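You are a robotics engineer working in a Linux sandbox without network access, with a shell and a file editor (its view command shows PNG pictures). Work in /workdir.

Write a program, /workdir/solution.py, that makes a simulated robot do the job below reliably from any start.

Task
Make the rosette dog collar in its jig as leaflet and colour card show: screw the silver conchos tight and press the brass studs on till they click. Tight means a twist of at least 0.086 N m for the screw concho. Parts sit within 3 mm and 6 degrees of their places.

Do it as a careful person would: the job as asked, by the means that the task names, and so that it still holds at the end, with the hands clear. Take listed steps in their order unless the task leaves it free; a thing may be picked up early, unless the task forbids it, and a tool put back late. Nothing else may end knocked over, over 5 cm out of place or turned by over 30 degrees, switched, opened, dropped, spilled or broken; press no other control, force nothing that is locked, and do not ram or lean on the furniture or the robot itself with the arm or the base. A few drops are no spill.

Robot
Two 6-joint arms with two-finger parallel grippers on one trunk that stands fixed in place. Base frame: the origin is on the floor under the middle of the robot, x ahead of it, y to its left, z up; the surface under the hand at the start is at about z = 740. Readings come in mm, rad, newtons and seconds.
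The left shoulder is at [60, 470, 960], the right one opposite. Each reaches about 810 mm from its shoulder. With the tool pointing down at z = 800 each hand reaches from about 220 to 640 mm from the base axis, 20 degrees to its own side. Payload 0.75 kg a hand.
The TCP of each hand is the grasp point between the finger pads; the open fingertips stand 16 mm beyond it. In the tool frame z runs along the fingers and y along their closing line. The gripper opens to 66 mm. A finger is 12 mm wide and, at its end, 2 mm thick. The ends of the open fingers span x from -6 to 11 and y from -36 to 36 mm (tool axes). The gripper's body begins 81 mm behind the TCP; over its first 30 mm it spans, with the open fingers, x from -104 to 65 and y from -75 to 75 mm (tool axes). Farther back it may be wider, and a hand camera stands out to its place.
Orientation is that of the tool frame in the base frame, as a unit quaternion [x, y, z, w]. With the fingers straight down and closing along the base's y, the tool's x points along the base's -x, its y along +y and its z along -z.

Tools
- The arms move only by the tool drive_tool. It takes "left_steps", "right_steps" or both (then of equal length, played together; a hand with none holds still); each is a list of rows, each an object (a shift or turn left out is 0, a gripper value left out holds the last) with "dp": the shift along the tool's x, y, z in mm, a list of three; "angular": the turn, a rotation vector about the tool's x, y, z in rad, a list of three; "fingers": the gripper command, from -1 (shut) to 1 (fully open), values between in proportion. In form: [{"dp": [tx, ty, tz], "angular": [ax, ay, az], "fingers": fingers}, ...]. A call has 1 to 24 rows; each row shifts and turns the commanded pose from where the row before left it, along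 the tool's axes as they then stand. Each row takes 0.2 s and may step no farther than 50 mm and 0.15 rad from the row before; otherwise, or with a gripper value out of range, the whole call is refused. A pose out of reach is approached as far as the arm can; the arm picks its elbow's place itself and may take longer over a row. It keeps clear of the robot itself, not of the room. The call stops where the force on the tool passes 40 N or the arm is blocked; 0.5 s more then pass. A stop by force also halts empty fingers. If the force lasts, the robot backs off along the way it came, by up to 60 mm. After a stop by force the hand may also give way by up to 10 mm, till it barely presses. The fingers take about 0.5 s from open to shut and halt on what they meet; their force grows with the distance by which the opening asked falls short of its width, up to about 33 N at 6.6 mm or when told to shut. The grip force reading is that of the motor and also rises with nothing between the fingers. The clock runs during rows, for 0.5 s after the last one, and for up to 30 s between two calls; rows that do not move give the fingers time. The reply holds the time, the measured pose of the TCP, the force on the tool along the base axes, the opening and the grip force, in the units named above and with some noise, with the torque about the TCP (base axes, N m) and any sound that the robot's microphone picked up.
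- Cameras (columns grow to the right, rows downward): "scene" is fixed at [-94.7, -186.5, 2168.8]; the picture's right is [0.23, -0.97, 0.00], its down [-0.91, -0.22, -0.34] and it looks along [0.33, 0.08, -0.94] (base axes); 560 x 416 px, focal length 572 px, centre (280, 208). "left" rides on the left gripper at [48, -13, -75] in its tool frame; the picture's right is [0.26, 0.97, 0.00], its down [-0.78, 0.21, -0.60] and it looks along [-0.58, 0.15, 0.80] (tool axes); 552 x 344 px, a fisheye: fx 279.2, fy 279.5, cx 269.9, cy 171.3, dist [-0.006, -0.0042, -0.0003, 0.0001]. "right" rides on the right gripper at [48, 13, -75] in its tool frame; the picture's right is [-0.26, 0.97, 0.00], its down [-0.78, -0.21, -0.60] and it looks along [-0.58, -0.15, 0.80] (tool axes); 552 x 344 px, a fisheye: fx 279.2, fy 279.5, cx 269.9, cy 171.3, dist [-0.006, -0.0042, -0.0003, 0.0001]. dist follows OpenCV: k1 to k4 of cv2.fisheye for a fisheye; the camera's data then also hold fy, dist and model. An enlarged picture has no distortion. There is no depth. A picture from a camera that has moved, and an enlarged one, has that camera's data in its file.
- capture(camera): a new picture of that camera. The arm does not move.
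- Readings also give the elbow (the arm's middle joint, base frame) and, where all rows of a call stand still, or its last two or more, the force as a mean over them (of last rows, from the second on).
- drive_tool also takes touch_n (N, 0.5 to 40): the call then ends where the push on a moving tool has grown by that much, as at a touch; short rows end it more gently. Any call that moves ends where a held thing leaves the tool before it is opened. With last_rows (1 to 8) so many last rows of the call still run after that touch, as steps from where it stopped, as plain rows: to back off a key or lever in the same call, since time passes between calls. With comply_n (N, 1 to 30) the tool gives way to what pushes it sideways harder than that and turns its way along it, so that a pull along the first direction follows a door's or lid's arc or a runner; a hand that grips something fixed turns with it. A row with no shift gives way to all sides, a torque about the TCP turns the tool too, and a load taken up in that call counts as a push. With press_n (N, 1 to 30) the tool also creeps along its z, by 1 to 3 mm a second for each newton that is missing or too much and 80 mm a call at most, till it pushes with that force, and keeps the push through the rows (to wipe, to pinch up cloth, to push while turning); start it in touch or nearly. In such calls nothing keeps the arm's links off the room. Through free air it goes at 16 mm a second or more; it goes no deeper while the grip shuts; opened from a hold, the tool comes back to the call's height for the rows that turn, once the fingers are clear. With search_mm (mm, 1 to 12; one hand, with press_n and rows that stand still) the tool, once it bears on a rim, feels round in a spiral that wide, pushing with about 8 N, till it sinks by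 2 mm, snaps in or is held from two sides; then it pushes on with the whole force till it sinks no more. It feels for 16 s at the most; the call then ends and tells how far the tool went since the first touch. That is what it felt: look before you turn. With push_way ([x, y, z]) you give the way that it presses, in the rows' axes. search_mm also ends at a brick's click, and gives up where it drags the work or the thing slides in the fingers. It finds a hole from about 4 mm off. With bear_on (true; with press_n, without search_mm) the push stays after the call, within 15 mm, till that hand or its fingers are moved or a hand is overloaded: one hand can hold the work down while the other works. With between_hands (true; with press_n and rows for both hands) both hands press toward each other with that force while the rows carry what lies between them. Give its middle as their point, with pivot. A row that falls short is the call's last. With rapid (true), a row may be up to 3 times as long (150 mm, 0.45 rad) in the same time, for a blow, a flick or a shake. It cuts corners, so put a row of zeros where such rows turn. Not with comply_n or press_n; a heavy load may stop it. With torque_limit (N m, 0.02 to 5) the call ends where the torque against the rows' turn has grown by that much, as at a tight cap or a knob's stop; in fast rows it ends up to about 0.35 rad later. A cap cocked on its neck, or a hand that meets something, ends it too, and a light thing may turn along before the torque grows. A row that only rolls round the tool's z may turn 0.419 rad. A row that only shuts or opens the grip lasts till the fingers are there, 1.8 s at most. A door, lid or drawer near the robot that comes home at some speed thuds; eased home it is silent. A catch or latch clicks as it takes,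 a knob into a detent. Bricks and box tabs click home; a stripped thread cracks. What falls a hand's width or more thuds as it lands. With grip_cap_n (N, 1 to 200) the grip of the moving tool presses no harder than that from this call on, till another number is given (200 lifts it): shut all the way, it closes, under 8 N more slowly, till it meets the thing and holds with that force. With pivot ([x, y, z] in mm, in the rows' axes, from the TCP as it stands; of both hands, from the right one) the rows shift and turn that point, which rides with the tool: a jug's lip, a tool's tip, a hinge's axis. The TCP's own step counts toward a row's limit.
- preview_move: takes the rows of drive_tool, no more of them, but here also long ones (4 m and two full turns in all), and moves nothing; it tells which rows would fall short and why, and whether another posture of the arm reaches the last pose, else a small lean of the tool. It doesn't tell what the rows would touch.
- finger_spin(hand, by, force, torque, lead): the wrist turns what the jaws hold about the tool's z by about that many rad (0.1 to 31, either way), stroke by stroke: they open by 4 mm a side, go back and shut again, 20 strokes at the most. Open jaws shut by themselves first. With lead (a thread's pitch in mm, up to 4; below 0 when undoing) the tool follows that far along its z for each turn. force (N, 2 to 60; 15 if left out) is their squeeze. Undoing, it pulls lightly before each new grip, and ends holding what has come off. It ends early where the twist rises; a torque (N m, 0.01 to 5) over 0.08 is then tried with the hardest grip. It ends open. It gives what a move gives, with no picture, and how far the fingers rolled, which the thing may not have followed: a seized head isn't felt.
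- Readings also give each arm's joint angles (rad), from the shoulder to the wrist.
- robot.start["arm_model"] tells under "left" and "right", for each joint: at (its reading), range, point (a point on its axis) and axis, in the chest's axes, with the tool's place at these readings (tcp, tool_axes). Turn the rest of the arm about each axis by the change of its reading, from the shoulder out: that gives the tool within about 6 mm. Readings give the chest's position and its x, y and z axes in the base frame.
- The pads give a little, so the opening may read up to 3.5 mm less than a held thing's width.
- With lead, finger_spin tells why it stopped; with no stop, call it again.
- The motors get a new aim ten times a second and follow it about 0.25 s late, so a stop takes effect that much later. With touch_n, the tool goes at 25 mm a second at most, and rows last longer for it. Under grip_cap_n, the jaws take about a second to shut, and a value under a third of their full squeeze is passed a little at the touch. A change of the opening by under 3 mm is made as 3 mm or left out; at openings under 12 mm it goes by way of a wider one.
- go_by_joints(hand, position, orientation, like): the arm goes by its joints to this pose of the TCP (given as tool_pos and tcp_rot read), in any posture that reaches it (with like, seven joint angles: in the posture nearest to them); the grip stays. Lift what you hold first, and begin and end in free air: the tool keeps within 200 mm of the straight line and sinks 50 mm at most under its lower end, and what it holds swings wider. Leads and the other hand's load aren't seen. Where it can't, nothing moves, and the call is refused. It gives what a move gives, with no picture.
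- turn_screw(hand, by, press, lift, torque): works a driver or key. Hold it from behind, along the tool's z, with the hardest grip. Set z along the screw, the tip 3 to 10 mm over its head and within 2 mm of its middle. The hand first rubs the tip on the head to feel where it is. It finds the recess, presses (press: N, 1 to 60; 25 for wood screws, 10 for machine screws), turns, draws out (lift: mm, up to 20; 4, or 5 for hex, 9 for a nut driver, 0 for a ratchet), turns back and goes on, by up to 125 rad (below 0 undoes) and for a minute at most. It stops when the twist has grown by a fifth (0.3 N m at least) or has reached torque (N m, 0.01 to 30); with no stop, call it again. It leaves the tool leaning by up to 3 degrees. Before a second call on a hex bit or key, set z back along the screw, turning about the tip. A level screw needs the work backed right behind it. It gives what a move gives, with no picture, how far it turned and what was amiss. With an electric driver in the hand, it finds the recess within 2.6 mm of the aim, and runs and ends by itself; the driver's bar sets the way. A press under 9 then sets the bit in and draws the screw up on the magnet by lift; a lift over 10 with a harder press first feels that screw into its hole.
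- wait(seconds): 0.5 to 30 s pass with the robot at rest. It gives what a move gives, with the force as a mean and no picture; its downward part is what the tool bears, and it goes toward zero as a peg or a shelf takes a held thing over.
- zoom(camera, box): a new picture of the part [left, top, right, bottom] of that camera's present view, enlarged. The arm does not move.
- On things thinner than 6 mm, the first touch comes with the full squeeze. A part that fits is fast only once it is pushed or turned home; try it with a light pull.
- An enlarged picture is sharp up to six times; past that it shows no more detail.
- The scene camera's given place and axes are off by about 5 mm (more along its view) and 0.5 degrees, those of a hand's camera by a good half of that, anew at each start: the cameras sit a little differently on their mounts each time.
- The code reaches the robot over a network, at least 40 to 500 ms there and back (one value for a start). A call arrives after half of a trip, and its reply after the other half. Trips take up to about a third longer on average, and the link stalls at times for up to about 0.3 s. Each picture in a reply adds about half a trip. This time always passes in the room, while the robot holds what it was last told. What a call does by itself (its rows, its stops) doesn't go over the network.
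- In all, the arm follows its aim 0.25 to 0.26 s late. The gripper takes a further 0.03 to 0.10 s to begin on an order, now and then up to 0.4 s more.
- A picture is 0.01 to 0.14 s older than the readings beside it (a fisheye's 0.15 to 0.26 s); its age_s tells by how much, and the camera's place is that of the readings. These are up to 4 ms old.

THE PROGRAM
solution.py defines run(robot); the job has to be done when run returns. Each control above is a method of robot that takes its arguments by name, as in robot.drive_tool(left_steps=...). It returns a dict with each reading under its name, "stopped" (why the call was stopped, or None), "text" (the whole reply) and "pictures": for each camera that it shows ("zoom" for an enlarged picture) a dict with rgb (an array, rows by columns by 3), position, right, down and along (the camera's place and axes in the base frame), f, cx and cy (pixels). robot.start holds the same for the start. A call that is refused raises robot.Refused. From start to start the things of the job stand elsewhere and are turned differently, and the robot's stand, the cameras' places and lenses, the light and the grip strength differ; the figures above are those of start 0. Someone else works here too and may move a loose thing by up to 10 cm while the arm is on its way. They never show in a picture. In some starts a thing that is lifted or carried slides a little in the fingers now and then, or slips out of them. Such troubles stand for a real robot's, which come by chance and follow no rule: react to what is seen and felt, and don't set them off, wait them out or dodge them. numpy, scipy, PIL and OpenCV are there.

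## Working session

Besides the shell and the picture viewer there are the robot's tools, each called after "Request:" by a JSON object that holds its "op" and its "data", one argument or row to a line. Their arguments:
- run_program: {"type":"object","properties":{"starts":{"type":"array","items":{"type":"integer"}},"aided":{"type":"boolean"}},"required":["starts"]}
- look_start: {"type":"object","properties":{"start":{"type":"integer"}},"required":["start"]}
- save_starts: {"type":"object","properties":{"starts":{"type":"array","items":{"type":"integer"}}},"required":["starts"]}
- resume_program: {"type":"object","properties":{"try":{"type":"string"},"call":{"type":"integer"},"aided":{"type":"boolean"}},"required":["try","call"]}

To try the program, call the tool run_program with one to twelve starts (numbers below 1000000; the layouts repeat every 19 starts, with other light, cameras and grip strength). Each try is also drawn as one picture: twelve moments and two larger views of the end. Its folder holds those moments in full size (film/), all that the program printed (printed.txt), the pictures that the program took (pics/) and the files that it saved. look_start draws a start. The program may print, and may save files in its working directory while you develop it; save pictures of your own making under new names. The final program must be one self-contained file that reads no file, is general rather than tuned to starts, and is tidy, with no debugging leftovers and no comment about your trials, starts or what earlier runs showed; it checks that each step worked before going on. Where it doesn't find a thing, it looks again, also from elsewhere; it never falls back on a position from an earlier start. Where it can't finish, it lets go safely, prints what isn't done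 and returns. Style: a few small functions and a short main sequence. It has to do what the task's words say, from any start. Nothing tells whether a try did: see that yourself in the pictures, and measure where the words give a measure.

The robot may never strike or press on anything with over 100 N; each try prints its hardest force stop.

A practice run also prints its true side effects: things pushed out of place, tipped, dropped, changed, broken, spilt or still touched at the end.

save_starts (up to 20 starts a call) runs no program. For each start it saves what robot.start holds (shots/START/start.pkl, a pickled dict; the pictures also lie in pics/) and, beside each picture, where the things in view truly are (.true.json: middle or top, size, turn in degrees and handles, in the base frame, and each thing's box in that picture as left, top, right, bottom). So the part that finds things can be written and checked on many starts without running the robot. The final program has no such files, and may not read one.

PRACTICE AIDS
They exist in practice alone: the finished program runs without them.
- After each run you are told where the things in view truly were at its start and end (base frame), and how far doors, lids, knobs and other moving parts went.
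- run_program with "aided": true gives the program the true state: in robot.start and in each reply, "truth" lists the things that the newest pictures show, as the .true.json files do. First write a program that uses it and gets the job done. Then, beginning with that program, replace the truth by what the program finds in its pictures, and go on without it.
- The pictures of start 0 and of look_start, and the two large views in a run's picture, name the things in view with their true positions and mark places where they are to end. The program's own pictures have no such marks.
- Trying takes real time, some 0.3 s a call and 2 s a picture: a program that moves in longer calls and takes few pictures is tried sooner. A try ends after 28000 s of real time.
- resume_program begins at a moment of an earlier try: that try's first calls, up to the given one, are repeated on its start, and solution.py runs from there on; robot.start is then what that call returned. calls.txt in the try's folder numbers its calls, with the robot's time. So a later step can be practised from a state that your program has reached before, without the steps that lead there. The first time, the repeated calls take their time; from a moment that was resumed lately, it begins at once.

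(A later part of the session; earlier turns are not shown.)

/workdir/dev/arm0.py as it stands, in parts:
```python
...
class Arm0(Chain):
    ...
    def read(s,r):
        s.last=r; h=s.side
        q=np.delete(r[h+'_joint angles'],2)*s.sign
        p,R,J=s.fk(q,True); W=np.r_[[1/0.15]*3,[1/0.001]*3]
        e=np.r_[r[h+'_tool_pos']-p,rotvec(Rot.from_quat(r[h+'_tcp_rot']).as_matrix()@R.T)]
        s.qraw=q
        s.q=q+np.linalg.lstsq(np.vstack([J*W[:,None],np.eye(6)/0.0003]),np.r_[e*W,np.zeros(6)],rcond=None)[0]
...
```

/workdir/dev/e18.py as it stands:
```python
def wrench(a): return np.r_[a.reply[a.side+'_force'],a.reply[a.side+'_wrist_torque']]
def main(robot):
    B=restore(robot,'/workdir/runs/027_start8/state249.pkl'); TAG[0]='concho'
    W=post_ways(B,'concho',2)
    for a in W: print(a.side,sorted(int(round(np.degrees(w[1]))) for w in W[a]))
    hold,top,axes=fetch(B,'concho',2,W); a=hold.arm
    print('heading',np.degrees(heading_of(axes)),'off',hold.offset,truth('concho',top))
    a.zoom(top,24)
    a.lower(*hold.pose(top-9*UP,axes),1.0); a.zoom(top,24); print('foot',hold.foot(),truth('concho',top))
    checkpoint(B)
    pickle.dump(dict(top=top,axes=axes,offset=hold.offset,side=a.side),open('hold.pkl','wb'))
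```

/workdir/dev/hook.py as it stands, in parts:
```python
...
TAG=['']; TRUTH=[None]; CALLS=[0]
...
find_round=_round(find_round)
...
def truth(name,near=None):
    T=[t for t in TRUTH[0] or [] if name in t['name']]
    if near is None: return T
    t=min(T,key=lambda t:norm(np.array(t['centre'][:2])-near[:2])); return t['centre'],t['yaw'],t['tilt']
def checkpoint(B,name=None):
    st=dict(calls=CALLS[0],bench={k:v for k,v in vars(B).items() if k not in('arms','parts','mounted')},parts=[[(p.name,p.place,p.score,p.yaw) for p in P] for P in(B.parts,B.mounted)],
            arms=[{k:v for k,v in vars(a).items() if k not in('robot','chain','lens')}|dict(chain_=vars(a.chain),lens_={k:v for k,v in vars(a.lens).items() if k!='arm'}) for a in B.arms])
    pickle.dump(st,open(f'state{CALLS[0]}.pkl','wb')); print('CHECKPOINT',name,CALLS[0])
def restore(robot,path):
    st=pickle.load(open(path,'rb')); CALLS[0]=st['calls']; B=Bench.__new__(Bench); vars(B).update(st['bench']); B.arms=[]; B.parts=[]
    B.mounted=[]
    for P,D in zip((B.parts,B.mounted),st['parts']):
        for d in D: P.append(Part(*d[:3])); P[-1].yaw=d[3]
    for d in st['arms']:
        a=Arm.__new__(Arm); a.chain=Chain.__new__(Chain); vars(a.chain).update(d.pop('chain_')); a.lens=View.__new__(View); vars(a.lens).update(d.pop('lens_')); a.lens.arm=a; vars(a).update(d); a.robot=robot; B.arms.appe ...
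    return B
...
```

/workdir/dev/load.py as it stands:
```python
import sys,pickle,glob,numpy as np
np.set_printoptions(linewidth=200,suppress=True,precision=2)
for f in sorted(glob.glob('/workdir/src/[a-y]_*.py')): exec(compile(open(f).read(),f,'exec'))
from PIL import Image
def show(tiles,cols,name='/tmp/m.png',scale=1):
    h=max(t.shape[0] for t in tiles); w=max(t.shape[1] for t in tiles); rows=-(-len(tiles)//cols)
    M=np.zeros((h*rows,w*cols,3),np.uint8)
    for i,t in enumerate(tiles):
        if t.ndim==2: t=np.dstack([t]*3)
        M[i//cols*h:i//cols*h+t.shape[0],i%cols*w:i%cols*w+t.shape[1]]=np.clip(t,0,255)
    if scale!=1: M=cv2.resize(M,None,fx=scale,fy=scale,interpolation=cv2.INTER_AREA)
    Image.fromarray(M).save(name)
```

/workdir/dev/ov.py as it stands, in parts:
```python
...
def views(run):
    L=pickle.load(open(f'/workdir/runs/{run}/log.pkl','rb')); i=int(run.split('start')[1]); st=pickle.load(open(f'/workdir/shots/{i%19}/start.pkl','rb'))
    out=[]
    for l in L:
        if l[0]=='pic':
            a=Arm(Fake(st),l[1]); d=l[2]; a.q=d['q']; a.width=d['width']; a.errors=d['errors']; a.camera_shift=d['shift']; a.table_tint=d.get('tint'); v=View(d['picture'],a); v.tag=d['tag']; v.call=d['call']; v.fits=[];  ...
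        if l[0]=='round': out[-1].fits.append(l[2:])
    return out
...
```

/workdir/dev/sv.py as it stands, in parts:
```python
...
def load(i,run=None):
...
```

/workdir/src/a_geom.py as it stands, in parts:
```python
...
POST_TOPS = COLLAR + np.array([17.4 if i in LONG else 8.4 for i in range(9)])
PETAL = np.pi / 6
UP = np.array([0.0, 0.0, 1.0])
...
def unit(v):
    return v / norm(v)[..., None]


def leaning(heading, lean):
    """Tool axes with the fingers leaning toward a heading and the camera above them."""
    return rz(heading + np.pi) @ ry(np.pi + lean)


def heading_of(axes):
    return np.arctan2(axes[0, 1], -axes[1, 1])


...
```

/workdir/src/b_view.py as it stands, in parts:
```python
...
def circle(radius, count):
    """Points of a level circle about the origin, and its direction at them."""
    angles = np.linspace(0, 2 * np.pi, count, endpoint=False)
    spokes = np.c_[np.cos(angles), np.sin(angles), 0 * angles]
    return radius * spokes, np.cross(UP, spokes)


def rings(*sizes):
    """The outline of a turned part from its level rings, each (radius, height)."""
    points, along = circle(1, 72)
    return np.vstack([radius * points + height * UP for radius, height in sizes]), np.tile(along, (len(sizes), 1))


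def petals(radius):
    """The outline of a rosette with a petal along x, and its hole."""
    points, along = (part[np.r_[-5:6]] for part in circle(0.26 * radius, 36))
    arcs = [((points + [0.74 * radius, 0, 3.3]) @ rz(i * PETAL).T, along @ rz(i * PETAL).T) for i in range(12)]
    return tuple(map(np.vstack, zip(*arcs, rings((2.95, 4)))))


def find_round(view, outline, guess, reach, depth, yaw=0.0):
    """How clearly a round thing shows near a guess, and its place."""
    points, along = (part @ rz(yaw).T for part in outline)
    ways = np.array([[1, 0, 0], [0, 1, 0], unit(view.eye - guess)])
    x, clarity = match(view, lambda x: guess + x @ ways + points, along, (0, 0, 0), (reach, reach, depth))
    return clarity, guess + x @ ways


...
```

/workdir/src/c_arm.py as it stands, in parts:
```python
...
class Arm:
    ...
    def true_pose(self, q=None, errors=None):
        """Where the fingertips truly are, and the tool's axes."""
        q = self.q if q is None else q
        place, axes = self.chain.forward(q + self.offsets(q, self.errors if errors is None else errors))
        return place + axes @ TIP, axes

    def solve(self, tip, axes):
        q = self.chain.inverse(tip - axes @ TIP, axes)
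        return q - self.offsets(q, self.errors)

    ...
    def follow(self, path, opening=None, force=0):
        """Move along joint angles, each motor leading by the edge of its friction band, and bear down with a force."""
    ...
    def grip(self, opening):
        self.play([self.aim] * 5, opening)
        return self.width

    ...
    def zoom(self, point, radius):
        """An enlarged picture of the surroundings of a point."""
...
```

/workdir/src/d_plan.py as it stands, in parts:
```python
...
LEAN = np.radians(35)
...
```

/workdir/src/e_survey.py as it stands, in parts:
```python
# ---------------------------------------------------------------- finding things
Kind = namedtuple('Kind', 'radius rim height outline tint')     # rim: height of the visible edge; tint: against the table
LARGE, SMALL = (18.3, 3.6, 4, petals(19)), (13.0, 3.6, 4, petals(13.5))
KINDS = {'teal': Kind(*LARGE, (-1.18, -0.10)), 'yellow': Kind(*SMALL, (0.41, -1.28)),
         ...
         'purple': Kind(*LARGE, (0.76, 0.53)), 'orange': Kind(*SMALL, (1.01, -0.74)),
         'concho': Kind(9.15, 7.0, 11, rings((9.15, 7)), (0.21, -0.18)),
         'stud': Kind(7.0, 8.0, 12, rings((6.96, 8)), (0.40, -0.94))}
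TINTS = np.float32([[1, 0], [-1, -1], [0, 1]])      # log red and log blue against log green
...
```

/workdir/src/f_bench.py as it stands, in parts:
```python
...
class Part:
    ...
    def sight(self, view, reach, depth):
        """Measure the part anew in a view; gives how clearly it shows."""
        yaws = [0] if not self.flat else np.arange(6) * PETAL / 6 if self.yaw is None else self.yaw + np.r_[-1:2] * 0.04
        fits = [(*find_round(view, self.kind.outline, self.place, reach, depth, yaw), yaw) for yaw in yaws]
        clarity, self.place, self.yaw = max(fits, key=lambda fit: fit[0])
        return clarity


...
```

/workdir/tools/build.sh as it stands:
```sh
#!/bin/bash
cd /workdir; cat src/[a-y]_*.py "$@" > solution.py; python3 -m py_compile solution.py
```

Request:
{"op": "resume_program", "data": {
  "try": "027_start8",
  "call": 249,
  "aided": true
}}

```text
start 8: the program crashed; ended at 539 s after 14 calls; force stops 0; side effects: none; picture: runs/029_start8/film.png
truly, at the start (base frame, mm): face strap middle [518.0, -7.0, 756.0], turned -89.0 degrees; large leather rosette middle [498.0, 324.0, 760.0], turned -86.0 degrees; large leather rosette middle [503.0, 266.0, 760.0], turned -86.0 degrees; large leather rosette middle [494.0, 382.0, 760.0], turned -86.0 degrees; small leather rosette middle [443.0, 262.0, 760.0], turned -86.0 degrees; small leather rosette middle [434.0, 377.0, 760.0], turned -86.0 degrees; small leather rosette middle [438.0, 319.0, 760.0], turned -86.0 degrees; screw concho middle [532.0, -299.0, 745.0], turned -35.0 degrees; screw concho middle [452.0, -113.0, 745.0], turned 28.0 degrees; screw concho middle [412.0, -196.0, 745.0], turned 39.0 degrees; brass stud middle [385.0, -58.0, 746.0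], turned 134.0 degrees; brass stud middle [440.0, 92.0, 746.0], turned 132.0 degrees; brass stud middle [670.0, -139.0, 746.0], turned 78.0 degrees; brass stud middle [479.0, -274.0, 746.0], turned 138.0 degrees; brass stud middle [412.0, 137.0, 746.0], turned -52.0 degrees; brass stud middle [468.0, 55.0, 746.0], turned -8.0 degrees
truly, at the end (base frame, mm): face strap middle [587.0, 19.0, 758.0], turned -90.0 degrees; large leather rosette middle [587.0, 104.0, 762.0], turned -122.0 degrees; large leather rosette middle [586.0, 19.0, 762.0], turned -62.0 degrees; large leather rosette middle [587.0, -66.0, 762.0], turned -152.0 degrees; small leather rosette middle [586.0, 104.0, 767.0], turned -122.0 degrees; small leather rosette middle [434.0, 377.0, 760.0], turned -86.0 degrees; small leather rosette middle [438.0, 319.0, 760.0], turned -86.0 degrees; screw concho middle [532.0, -299.0, 745.0], turned -35.0 degrees; screw concho middle [452.0, -113.0, 745.0], turned 28.0 degrees; screw concho middle [412.0, -196.0, 745.0], turned 39.0 degrees; brass stud middle [385.0, -58.0, 746.0], turned 134.0 degrees; brass stud middle [440.0, 92.0, 746.0], turned 132.0 degrees; brass stud middle [670.0, -139.0, 746.0], turned 78.0 degrees; brass stud middle [479.0, -274.0, 746.0], turned 138.0 degrees; brass stud middle [412.0, 137.0, 746.0], turned -52.0 degrees; brass stud middle [468.0, 55.0, 746.0], turned -8.0 degrees
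left [-96, -93, -90, -87, -84, -81, -78, -75, -72, -69, -66, -63, -60, -57, -54, -51, -48, -45, -42, -39, -27, -24, -21, -18, -15, -12, -9, -6, -3, 0, 3, 6, 9, 12, 15, 18, 21, 24, 27]
right []
  sight#254 concho fish [ 453.66 -115.89  740.13] d [0.08 0.63 0.13] yaw 0.0 c 0.70
  post#257 [589.55 101.27 773.4 ] d [-0.1 -3.2  0. ] c 0.77
  sight#260 concho fish [ 453.99 -115.81  740.12] d [0.33 0.08 0.12] yaw 0.0 c 0.72
  sight#263 concho zoom [ 453.63 -116.18  741.32] d [-0.36 -0.36  1.19] yaw 0.0 c 0.44
Traceback (most recent call last):
  File "solution.py", line 1215, in run
    try: main(robot)
         ~~~~^^^^^^^
  File "solution.py", line 1223, in main
    hold,top,axes=fetch(B,'concho',2,W); a=hold.arm
                  ~~~~~^^^^^^^^^^^^^^^^
  File "solution.py", line 1121, in fetch
    hold = Hold(bench, arm, part, take)
  File "solution.py", line 1017, in __init__
    require(part.sight(arm.zoom(part.place + 4 * UP, size / 2 + 7), 3, 7 if part.flat else 3) > 0.6, f'the {part.name} part has moved')
    ~~~~~~~^^^^^^^^^^^^^^^^^^^^^^^^^^^^^^^^^^^^^^^^^^^^^^^^^^^^^^^^^^^^^^^^^^^^^^^^^^^^^^^^^^^^^^^^^^^^^^^^^^^^^^^^^^^^^^^^^^^^^^^^^^^^
  File "solution.py", line 28, in require
    raise Trouble(complaint)
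<run_path>.Trouble: the concho part has moved
```

```bash
cd /workdir; python3 dev/ov.py 029_start8 254,257,260,263 800
```

```text
4
```

View /tmp/m.png

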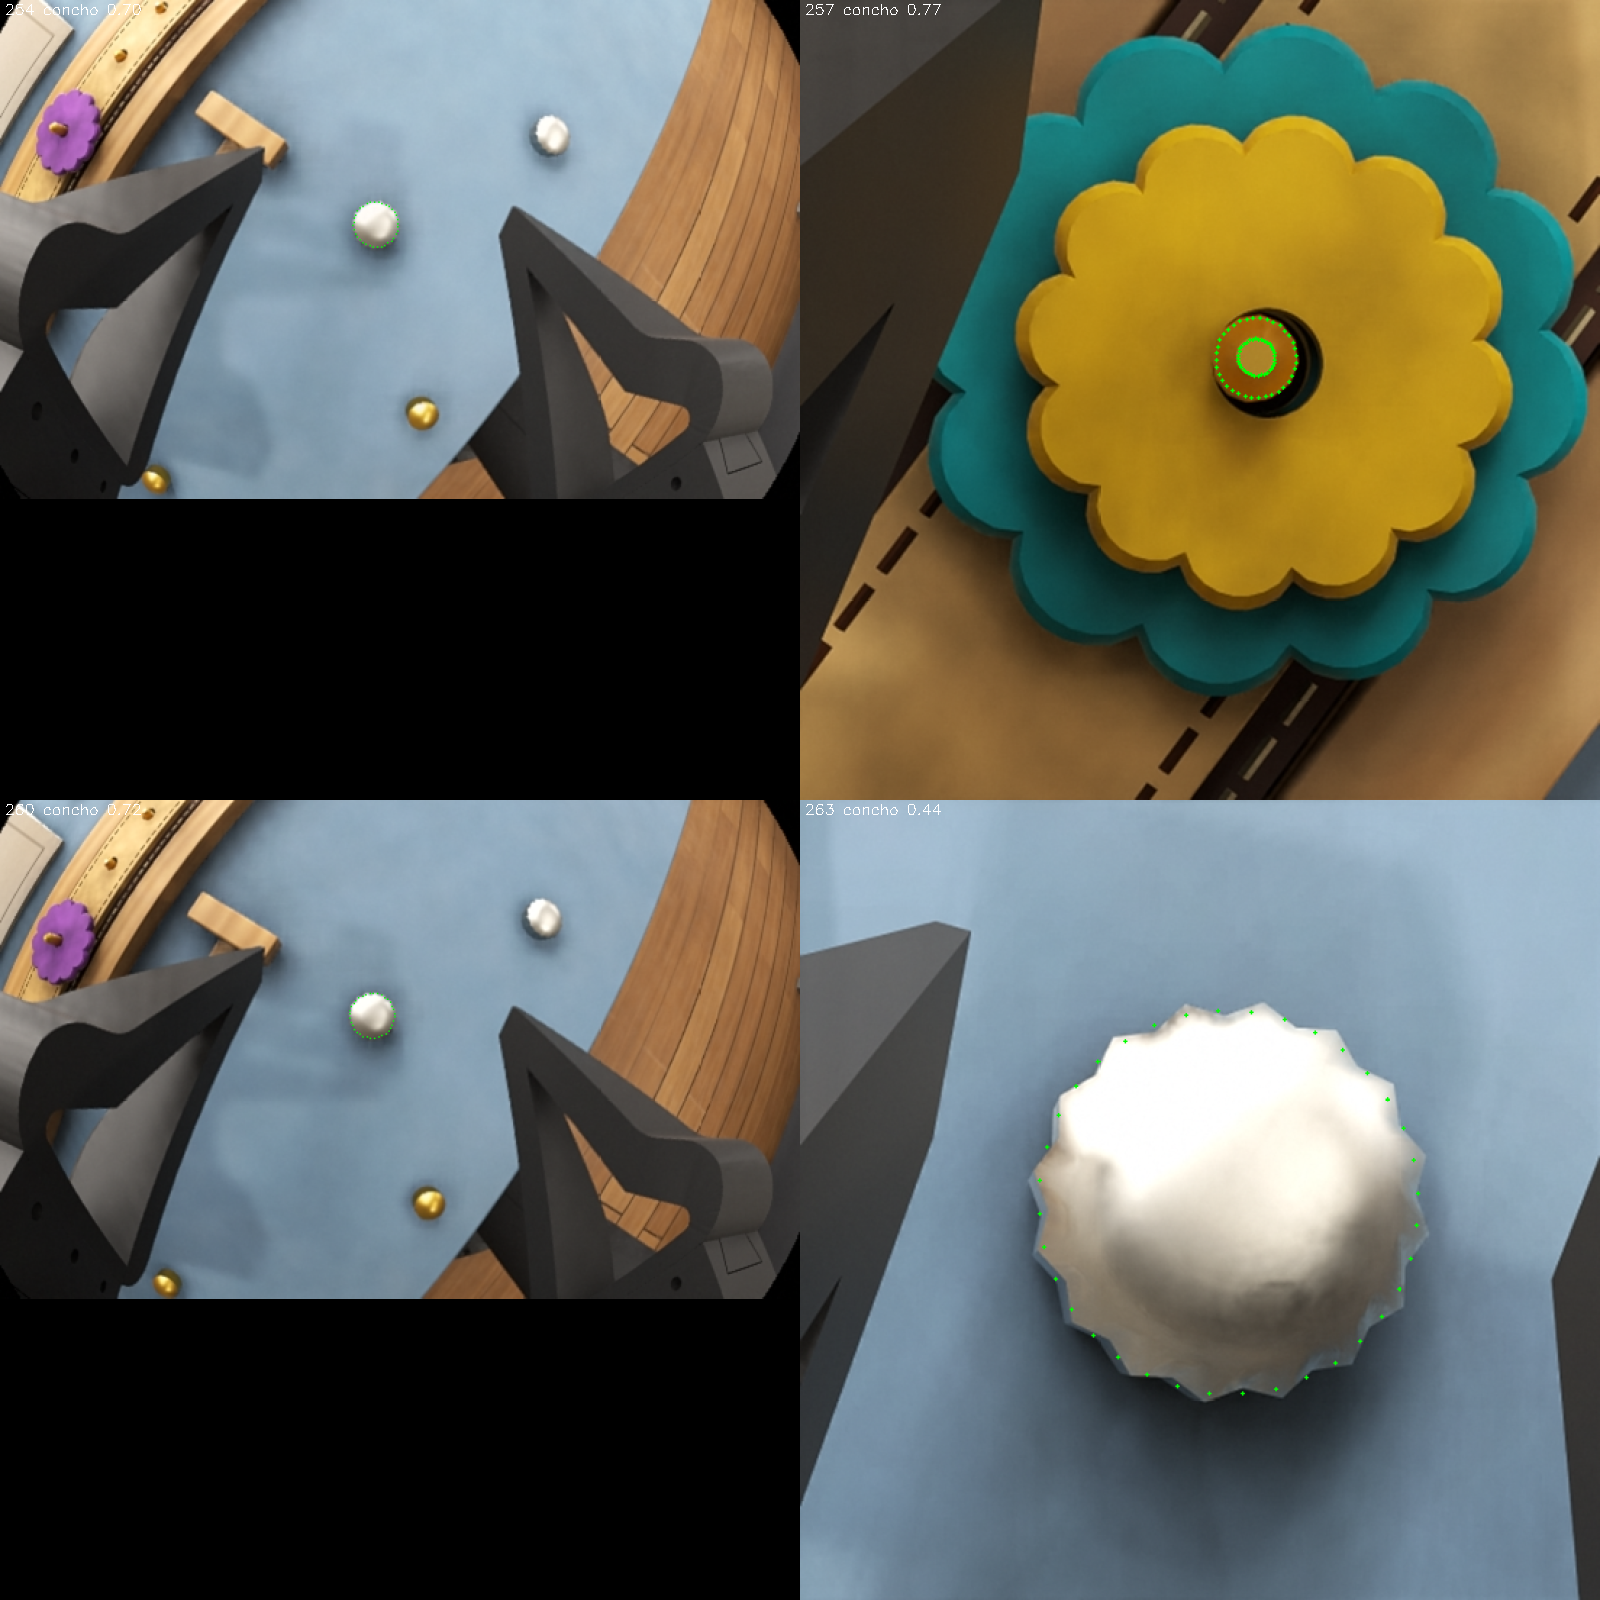

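```bash
cd /workdir; cat > dev/t22.py <<'E'
import sys
sys.argv=['x']
exec(open('/workdir/dev/ov.py').read().split("if __name__")[0])
def flutes(r0,r1,h):
    corners=circle(1,32)[0]*np.tile([r0,r1],16)[:,None]+h*UP
    along=np.roll(corners,-1,0)-corners
    shares=np.linspace(.15,.85,4)[:,None,None]
    return (corners+shares*along).reshape(-1,3),np.tile(unit(along),(4,1))
V={v.call:v for v in views('029_start8')}
v=V[263]; g=v.fits[0][3][1]; print(v.truth and [t for t in v.truth if 'concho' in t['name']][:1])
for r1 in (8.5,8.6,8.7,8.8,8.9,9.0):
    f=max([(*find_round(v,flutes(9.5,r1,7),g,2,4,y),y) for y in np.radians(np.arange(0,22.5,1.5))],key=lambda f:f[0]); print(r1,f[0],f[1],np.degrees(f[2]))
v=V[260]; g=v.fits[0][3][1]
print([('%.2f'%find_round(v,flutes(9.5,8.8,7),g,2,.1,y)[0]) for y in np.radians(np.arange(0,22.5,1.5))])
E
python3 dev/t22.py
```

```text
[{'name': 'screw concho', 'centre': [532.0, -299.0, 745.0], 'size': [19.0, 19.0, 11.0], 'yaw': -35.0, 'tilt': 0, 'foot_top_z': [740.0, 751.0]}]
8.5 0.761688760454856 [ 453.76 -115.87  744.71] 6.000000000000001
8.6 0.7999397082690148 [ 453.73 -115.93  744.12] 6.000000000000001
8.7 0.820403910696311 [ 453.69 -116.02  743.52] 6.000000000000001
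8.8 0.823736032962381 [ 453.63 -116.1   742.83] 6.000000000000001
8.9 0.8065789795721932 [ 453.61 -116.17  742.22] 6.000000000000001
9.0 0.7727820439488781 [ 453.57 -116.24  741.6 ] 6.000000000000001
['0.54', '0.58', '0.61', '0.63', '0.63', '0.61', '0.58', '0.54', '0.49', '0.45', '0.44', '0.45', '0.46', '0.47', '0.50']
```

```bash
cd /workdir; python3 - <<'E'
p='src/b_view.py'; s=open(p).read()
s=s.replace('''def find_round(''','''def flutes():
    """The outline of a concho's knurled rim."""
    corners = circle(1, 32)[0] * np.tile([9.5, 8.8], 16)[:, None] + 8 * UP
    along = np.roll(corners, -1, 0) - corners
    return np.vstack([corners + share * along for share in (0.15, 0.4, 0.6, 0.85)]), np.tile(unit(along), (4, 1))


def find_round(''')
open(p,'w').write(s)
p='src/a_geom.py'; s=open(p).read()
s=s.replace("PETAL = np.pi / 6","PETAL, FLUTE = np.pi / 6, np.pi / 8")
open(p,'w').write(s)
p='src/e_survey.py'; s=open(p).read()
s=s.replace("Kind = namedtuple('Kind', 'radius rim height outline tint')     # rim: height of the visible edge; tint: against the table","# rim: height of the visible edge; period: turn after which the outline repeats; tint: against the table\nKind = namedtuple('Kind', 'radius rim height outline period tint')")
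s=s.replace("petals(19)), (13.0, 3.6, 4, petals(13.5))","petals(19), PETAL), (13.0, 3.6, 4, petals(13.5), PETAL)")
s=s.replace("rings((9.15, 7)), (0.21","flutes(), FLUTE, (0.21").replace("rings((6.96, 8)), (0.40","rings((6.96, 8)), 0, (0.40")
open(p,'w').write(s)
p='src/f_bench.py'; s=open(p).read()
s=s.replace("yaws = [0] if not self.flat else np.arange(6) * PETAL / 6 if self.yaw is None else self.yaw + np.r_[-1:2] * 0.04","yaws = np.unique(self.kind.period * np.arange(6) / 6 if self.yaw is None else self.yaw + self.kind.period * np.r_[-1:2] / 13)")
open(p,'w').write(s)
E
tools/build.sh dev/hook.py dev/e18.py
```

```text
(no output)
```

Request:
{"op": "resume_program", "data": {
  "try": "027_start8",
  "call": 249,
  "aided": true
}}

```text
start 8: the program ran to its end; ended at 570 s after 41 calls; force stops 0; side effects: collar concho is still touched; picture: runs/030_start8/film.png
truly, at the start (base frame, mm): face strap middle [518.0, -7.0, 756.0], turned -89.0 degrees; large leather rosette middle [498.0, 324.0, 760.0], turned -86.0 degrees; large leather rosette middle [503.0, 266.0, 760.0], turned -86.0 degrees; large leather rosette middle [494.0, 382.0, 760.0], turned -86.0 degrees; small leather rosette middle [443.0, 262.0, 760.0], turned -86.0 degrees; small leather rosette middle [434.0, 377.0, 760.0], turned -86.0 degrees; small leather rosette middle [438.0, 319.0, 760.0], turned -86.0 degrees; screw concho middle [532.0, -299.0, 745.0], turned -35.0 degrees; screw concho middle [452.0, -113.0, 745.0], turned 28.0 degrees; screw concho middle [412.0, -196.0, 745.0], turned 39.0 degrees; brass stud middle [385.0, -58.0, 746.0], turned 134.0 degrees; brass stud middle [440.0, 92.0, 746.0], turned 132.0 degrees; brass stud middle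 [670.0, -139.0, 746.0], turned 78.0 degrees; brass stud middle [479.0, -274.0, 746.0], turned 138.0 degrees; brass stud middle [412.0, 137.0, 746.0], turned -52.0 degrees; brass stud middle [468.0, 55.0, 746.0], turned -8.0 degrees
truly, at the end (base frame, mm): face strap middle [587.0, 19.0, 758.0], turned -90.0 degrees; large leather rosette middle [587.0, 104.0, 762.0], turned -122.0 degrees; large leather rosette middle [588.0, 19.0, 762.0], turned -61.0 degrees; large leather rosette middle [587.0, -66.0, 762.0], turned -151.0 degrees; small leather rosette middle [587.0, 104.0, 767.0], turned -122.0 degrees; small leather rosette middle [434.0, 377.0, 760.0], turned -86.0 degrees; small leather rosette middle [438.0, 319.0, 760.0], turned -86.0 degrees; screw concho middle [532.0, -299.0, 745.0], turned -35.0 degrees; screw concho middle [587.0, 105.0, 779.0], turned 32.0 degrees; screw concho middle [412.0, -196.0, 745.0], turned 39.0 degrees; brass stud middle [385.0, -58.0, 746.0], turned 134.0 degrees; brass stud middle [440.0, 92.0, 746.0], turned 132.0 degrees; brass stud middle [670.0, -139.0, 746.0], turned 78.0 degrees; brass stud middle [479.0, -274.0, 746.0], turned 138.0 degrees; brass stud middle [412.0, 137.0, 746.0], turned -52.0 degrees; brass stud middle [468.0, 55.0, 746.0], turned -8.0 degrees
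left [-96, -93, -90, -87, -84, -81, -78, -75, -72, -69, -66, -63, -60, -57, -54, -51, -48, -45, -42, -39, -27, -24, -21, -18, -15, -12, -9, -6, -3, 0, 3, 6, 9, 12, 15, 18, 21, 24, 27]
right []
  sight#254 concho fish [ 453.77 -115.85  740.15] d [0.19 0.66 0.15] yaw 7.5 c 0.61
  post#257 [589.75 101.67 773.4 ] d [ 0.1 -2.8  0. ] c 0.77
  sight#260 concho fish [ 453.56 -115.95  740.1 ] d [-0.21 -0.1   0.1 ] yaw 7.5 c 0.60
  sight#263 concho zoom [ 453.2  -115.67  741.6 ] d [-0.35  0.27  1.5 ] yaw 5.8 c 0.83
  settle#265 True 1 calls, off [-0.03 -0.13  0.39] 0.3 deg
  lower#266 True 1 calls, off [-0.42  1.25 -1.3 ] 0.3 deg
  sight#272 concho zoom [588.73 101.66 790.15] d [-0.17 -0.08  0.03] yaw 8.8 c 0.63
  settle#280 True 7 calls, off [ 0.15 -0.16 -0.05] 0.4 deg
heading -66.00000000000001 off [0.38 0.19 1.59] ([588.0, 105.0, 782.0], 31.0, 0)
  lower#289 False 8 calls, off [ 0.   -0.2   8.48] 0.3 deg
foot [589.75 101.46 772.88] ([587.0, 105.0, 779.0], 32.0, 0)
CHECKPOINT None 290
```

```bash
cd /workdir; python3 dev/ov.py 030_start8 263,272,281,290 800; python3 - <<'E'
import pickle,numpy as np
np.set_printoptions(precision=2,suppress=True,linewidth=200)
L=pickle.load(open('/workdir/runs/030_start8/log.pkl','rb'))
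for l in L:
    if l[0]=='play' and l[2]['call']>272: d=l[2]; print(d['call'],d['tip'],d['force'],d['torque'],d['width'],(d['aim']-d['q'])*1000)
E
```

```text
4
273 [589.68 102.7  779.56] [-15.2, 7.8, 2.9] [-0.03, 0.25, -0.1] 17.9 [  0.41   7.28  -0.41  -2.09 -11.55   5.58]
274 [590.71 102.51 778.86] [-6.5, 3.7, 4.3] [0.13, 0.2, -0.15] 17.9 [ 0.89  9.86 -0.43 -3.31 -6.59  6.61]
275 [589.02 103.44 775.81] [-14.2, 7.4, 2.9] [-0.14, -0.18, 0.12] 17.9 [-1.67  6.49  0.88  5.58 -4.89 -5.21]
276 [588.94 102.99 776.03] [-11.6, 4.7, 3.4] [0.07, -0.2, 0.04] 17.9 [  3.91   6.36   1.12 -10.59  -4.44   6.1 ]
277 [589.4  100.94 777.87] [-0.8, 0.3, 3.1] [0.12, 0.19, -0.15] 17.9 [ 4.73  6.39  1.06  2.53 -1.63 -0.03]
278 [589.18 103.81 776.3 ] [-13.4, 7.8, 2.3] [-0.07, -0.17, 0.11] 17.9 [ 4.2   5.62  2.28 -0.12 -5.56  8.16]
279 [590.33 103.83 776.54] [-3.9, 2.2, 1.8] [0.14, 0.15, -0.2] 17.9 [ 3.12  4.91  2.87 -7.44 -9.73  7.13]
280 [589.58 102.7  776.93] [-7.1, 3.6, 2.6] [0.01, -0.25, 0.11] 17.9 [ 3.46  4.92  3.   -7.58 -2.6   9.46]
282 [589.77 102.02 776.39] [10.9, -5.5, -4.0] [-0.01, 0.27, -0.07] 17.9 [  1.68 -30.46  14.65  -7.42 -11.33  11.76]
283 [589.07 102.89 774.89] [15.0, -7.5, -4.2] [0.11, 0.19, -0.16] 17.9 [  2.31 -30.29  13.07  -8.58 -10.03  11.66]
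284 [590.03 102.47 774.61] [-4.1, 2.5, 1.5] [0.06, 0.28, -0.13] 18.0 [ 4.49  9.26  0.93 -2.6  -5.02 -2.04]
285 [589.87 102.78 774.19] [-12.9, 6.2, 4.0] [-0.04, -0.27, 0.19] 17.9 [4.06 9.55 1.74 2.77 1.28 3.73]
286 [589.62 102.51 773.91] [-6.7, 3.0, 7.2] [-0.23, -0.31, 0.18] 17.9 [ 4.56 10.25 12.74  1.75  1.12  9.39]
287 [589.54 102.66 773.91] [8.1, -3.7, 7.1] [0.13, 0.11, -0.15] 17.9 [ 4.97 12.03 12.64 -3.53  1.01 11.37]
288 [589.58 102.63 773.91] [7.3, -3.2, 7.6] [0.11, 0.14, -0.15] 17.9 [ 5.28 14.05 11.56 -3.1   2.23 11.49]
289 [589.43 102.66 773.97] [-4.2, 1.7, 6.4] [0.12, 0.17, -0.11] 17.9 [ 4.51 13.78  7.46 -3.36 -5.29  8.98]
```

View /tmp/m.png

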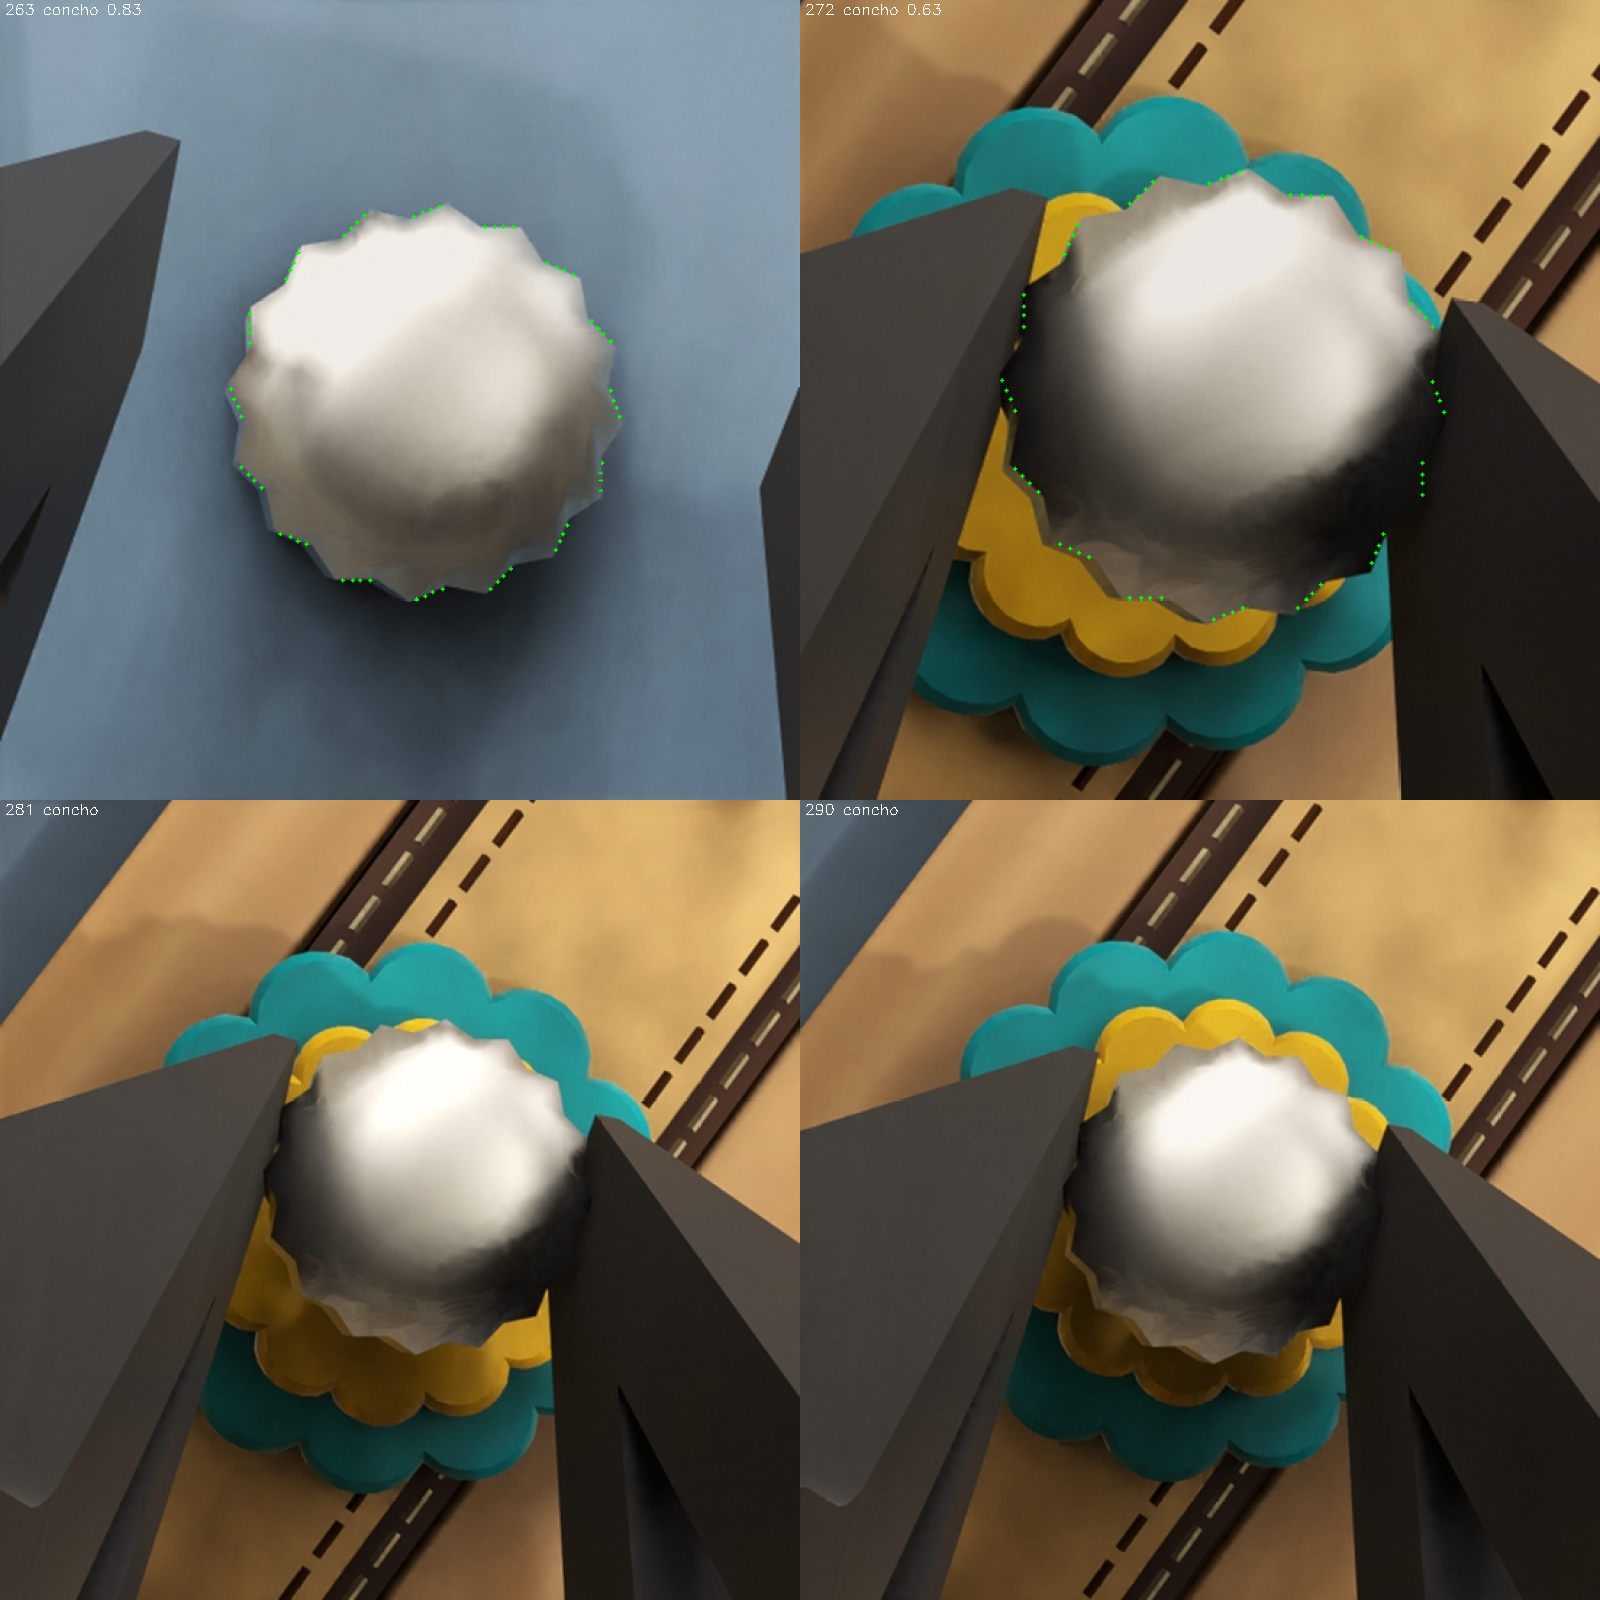

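```bash
cd /workdir; cat > dev/e19.py <<'E'
def wrench(a): return np.r_[a.reply[a.side+'_force'],a.reply[a.side+'_wrist_torque']]
def main(robot):
    B=restore(robot,'/workdir/runs/030_start8/state290.pkl'); TAG[0]='concho'
    S=pickle.load(open('/workdir/runs/030_start8/hold.pkl','rb')); a=B.arms[0]; top,off=S['top'],S['offset']
    def foot(): p,R=a.true_pose(); return p+R@off
    def arc(h1,z,force,opening=None):
        h0=heading_of(a.true_pose()[1]); n=int(abs(h1-h0)/0.06)+3; sh=(1-np.cos(np.linspace(0,np.pi,n+1)[1:]))/2
        a.follow([a.solve(np.r_[top[:2],z]-leaning(h,LEAN)@off,leaning(h,LEAN)) for h in h0+sh*(h1-h0)],opening,force)
    def tell(s): print(s,CALLS[0],'foot',foot()-top,'h %.1f w %.1f'%(np.degrees(heading_of(a.true_pose()[1])),a.width),wrench(a),truth('concho',top))
    z=foot()[2]
    arc(np.radians(-42),z,5); a.zoom(top,24); tell('back')
    for k in range(4):
        arc(np.radians(-93),z,5); a.zoom(top,24); tell('turn')
        z=foot()[2]
        a.grip(28); a.zoom(top,24); tell('open')
        arc(np.radians(-42),z,0); tell('back')
        a.grip(0); a.zoom(top,24); tell('shut')
    checkpoint(B)
E
tools/build.sh dev/hook.py dev/e19.py
```

```text
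(no output)
```

Request:
{"op": "resume_program", "data": {
  "try": "030_start8",
  "call": 290,
  "aided": true
}}

```text
start 8: the program ran to its end; ended at 630 s after 30 calls; force stops 0; side effects: collar small is still touched; picture: runs/031_start8/film.png
truly, at the start (base frame, mm): face strap middle [518.0, -7.0, 756.0], turned -89.0 degrees; large leather rosette middle [498.0, 324.0, 760.0], turned -86.0 degrees; large leather rosette middle [503.0, 266.0, 760.0], turned -86.0 degrees; large leather rosette middle [494.0, 382.0, 760.0], turned -86.0 degrees; small leather rosette middle [443.0, 262.0, 760.0], turned -86.0 degrees; small leather rosette middle [434.0, 377.0, 760.0], turned -86.0 degrees; small leather rosette middle [438.0, 319.0, 760.0], turned -86.0 degrees; screw concho middle [532.0, -299.0, 745.0], turned -35.0 degrees; screw concho middle [452.0, -113.0, 745.0], turned 28.0 degrees; screw concho middle [412.0, -196.0, 745.0], turned 39.0 degrees; brass stud middle [385.0, -58.0, 746.0], turned 134.0 degrees; brass stud middle [440.0, 92.0, 746.0], turned 132.0 degrees; brass stud middle [670.0, -139.0, 746.0], turned 78.0 degrees; brass stud middle [479.0, -274.0, 746.0], turned 138.0 degrees; brass stud middle [412.0, 137.0, 746.0], turned -52.0 degrees; brass stud middle [468.0, 55.0, 746.0], turned -8.0 degrees
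truly, at the end (base frame, mm): face strap middle [587.0, 19.0, 758.0], turned -90.0 degrees; large leather rosette middle [587.0, 105.0, 762.0], turned -83.0 degrees; large leather rosette middle [587.0, 21.0, 762.0], turned -61.0 degrees; large leather rosette middle [587.0, -65.0, 762.0], turned -152.0 degrees; small leather rosette middle [588.0, 105.0, 770.0], turned -163.0 degrees; small leather rosette middle [434.0, 377.0, 760.0], turned -86.0 degrees; small leather rosette middle [438.0, 319.0, 760.0], turned -86.0 degrees; screw concho middle [532.0, -299.0, 745.0], turned -35.0 degrees; screw concho middle [587.0, 105.0, 778.0], turned -15.0 degrees; screw concho middle [412.0, -196.0, 745.0], turned 39.0 degrees; brass stud middle [385.0, -58.0, 746.0], turned 134.0 degrees; brass stud middle [440.0, 92.0, 746.0], turned 132.0 degrees; brass stud middle [670.0, -139.0, 746.0], turned 78.0 degrees; brass stud middle [479.0, -274.0, 746.0], turned 138.0 degrees; brass stud middle [412.0, 137.0, 746.0], turned -52.0 degrees; brass stud middle [468.0, 55.0, 746.0], turned -8.0 degrees
back 292 foot [-1.52  1.18 -1.82] h -42.7 w 17.8 [13.6  -7.2   0.6  -0.04  0.22 -0.17] ([587.0, 105.0, 779.0], 34.0, 0)
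turn 294 foot [ 0.3   1.41 -1.02] h -93.1 w 17.8 [-10.     4.6    9.1    0.04  -0.16   0.15] ([587.0, 105.0, 778.0], -16.0, 0)
open 296 foot [-1.57  2.68 -8.75] h -93.2 w 27.9 [ 8.   -3.2   6.2   0.12  0.09 -0.14] ([587.0, 105.0, 778.0], -16.0, 0)
back 297 foot [-2.38  2.54 -8.2 ] h -42.4 w 27.8 [15.9  -8.9  -7.5   0.05  0.26 -0.03] ([587.0, 105.0, 778.0], -16.0, 0)
shut 299 foot [-2.28  2.32 -7.72] h -42.3 w 25.2 [ 7.7  -4.4  -0.9  -0.09 -0.12  0.05] ([587.0, 105.0, 778.0], -16.0, 0)
turn 301 foot [-0.69  3.05 -7.18] h -92.8 w 25.2 [-21.4    8.6    4.9   -0.08  -0.22   0.17] ([586.0, 105.0, 778.0], -16.0, 0)
open 303 foot [-1.38  3.39 -8.55] h -92.8 w 28.3 [-17.2    6.5    2.8   -0.16  -0.17   0.11] ([587.0, 105.0, 778.0], -16.0, 0)
back 304 foot [ 0.27  0.19 -6.88] h -42.1 w 28.2 [13.4  -8.2  -7.   -0.02  0.02  0.06] ([587.0, 105.0, 778.0], -16.0, 0)
shut 306 foot [ 0.15 -0.01 -6.34] h -42.1 w 25.4 [ 7.4  -3.8  -0.4  -0.1  -0.17  0.01] ([587.0, 105.0, 778.0], -16.0, 0)
turn 308 foot [-0.16 -0.67 -5.89] h -92.7 w 25.4 [-20.6    8.8    8.1   -0.06  -0.16   0.14] ([587.0, 105.0, 778.0], -16.0, 0)
open 310 foot [-1.27  0.02 -8.96] h -93.1 w 30.5 [-10.     4.6    7.     0.04  -0.16   0.07] ([588.0, 105.0, 779.0], -16.0, 1)
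back 311 foot [-2.2  -1.51 -7.66] h -42.0 w 30.2 [ 16.7  -10.1   -8.1    0.02   0.28  -0.07] ([588.0, 106.0, 780.0], -15.0, 5)
shut 313 foot [-2.39 -1.38 -6.21] h -41.8 w 28.8 [ 9.1  -6.   -6.1   0.16  0.18 -0.05] ([588.0, 105.0, 781.0], -15.0, 5)
turn 315 foot [-1.46  0.87 -7.11] h -92.9 w 28.9 [-23.4    9.2    7.    -0.15  -0.12   0.17] ([589.0, 105.0, 780.0], -15.0, 5)
open 317 foot [-1.29  1.04 -7.37] h -92.9 w 30.1 [-19.2    7.4    6.1   -0.19  -0.18   0.17] ([589.0, 105.0, 780.0], -15.0, 5)
back 318 foot [-1.42 -1.11 -8.15] h -41.9 w 30.0 [14.1  -9.6  -7.8   0.08  0.05 -0.04] ([589.0, 105.0, 779.0], -15.0, 3)
shut 320 foot [ 0.    0.82 -6.5 ] h -41.9 w 25.4 [12.1  -8.2  -0.5   0.13  0.19 -0.04] ([587.0, 105.0, 778.0], -15.0, 0)
CHECKPOINT None 320
```

```bash
cd /workdir
cat > dev/e19.py <<'E'
def wrench(a): return np.r_[a.reply[a.side+'_force'],a.reply[a.side+'_wrist_torque']]
def main(robot):
    B=restore(robot,'/workdir/runs/030_start8/state290.pkl'); TAG[0]='concho'
    S=pickle.load(open('/workdir/runs/030_start8/hold.pkl','rb')); a=B.arms[0]; top,off=S['top'],S['offset']
    off=off*0
    def foot(): p,R=a.true_pose(); return p+R@off
    def arc(h1,z,force,opening=None):
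        h0=heading_of(a.true_pose()[1]); z0=foot()[2]; n=int(abs(h1-h0)/0.06)+3; sh=(1-np.cos(np.linspace(0,np.pi,n+1)[1:]))/2
        a.follow([a.solve(np.r_[top[:2],z0+s*(z-z0)]-leaning(h0+s*(h1-h0),LEAN)@off,leaning(h0+s*(h1-h0),LEAN)) for s in sh],opening,force)
    def tell(s): return '%s %s'%(s,np.round(foot()-top,1))
    for k in range(22):
        o=[str(CALLS[0]),tell('shut'),'w %.1f'%a.width]
        arc(np.radians(-94),foot()[2]-.2,4); o+=[tell('turn'),'tz %.2f'%wrench(a)[5]]
        a.follow([a.q]); a.grip(28); a.zoom(top,24); o+=[tell('open'),truth('concho',top)]
        arc(np.radians(-42),top[2]-1.0,0); o+=[tell('back')]
        a.grip(0); print(*o)
    a.grip(28); a.zoom(top,24)
    checkpoint(B)
E
tools/build.sh dev/hook.py dev/e19.py
```

```text
(no output)
```

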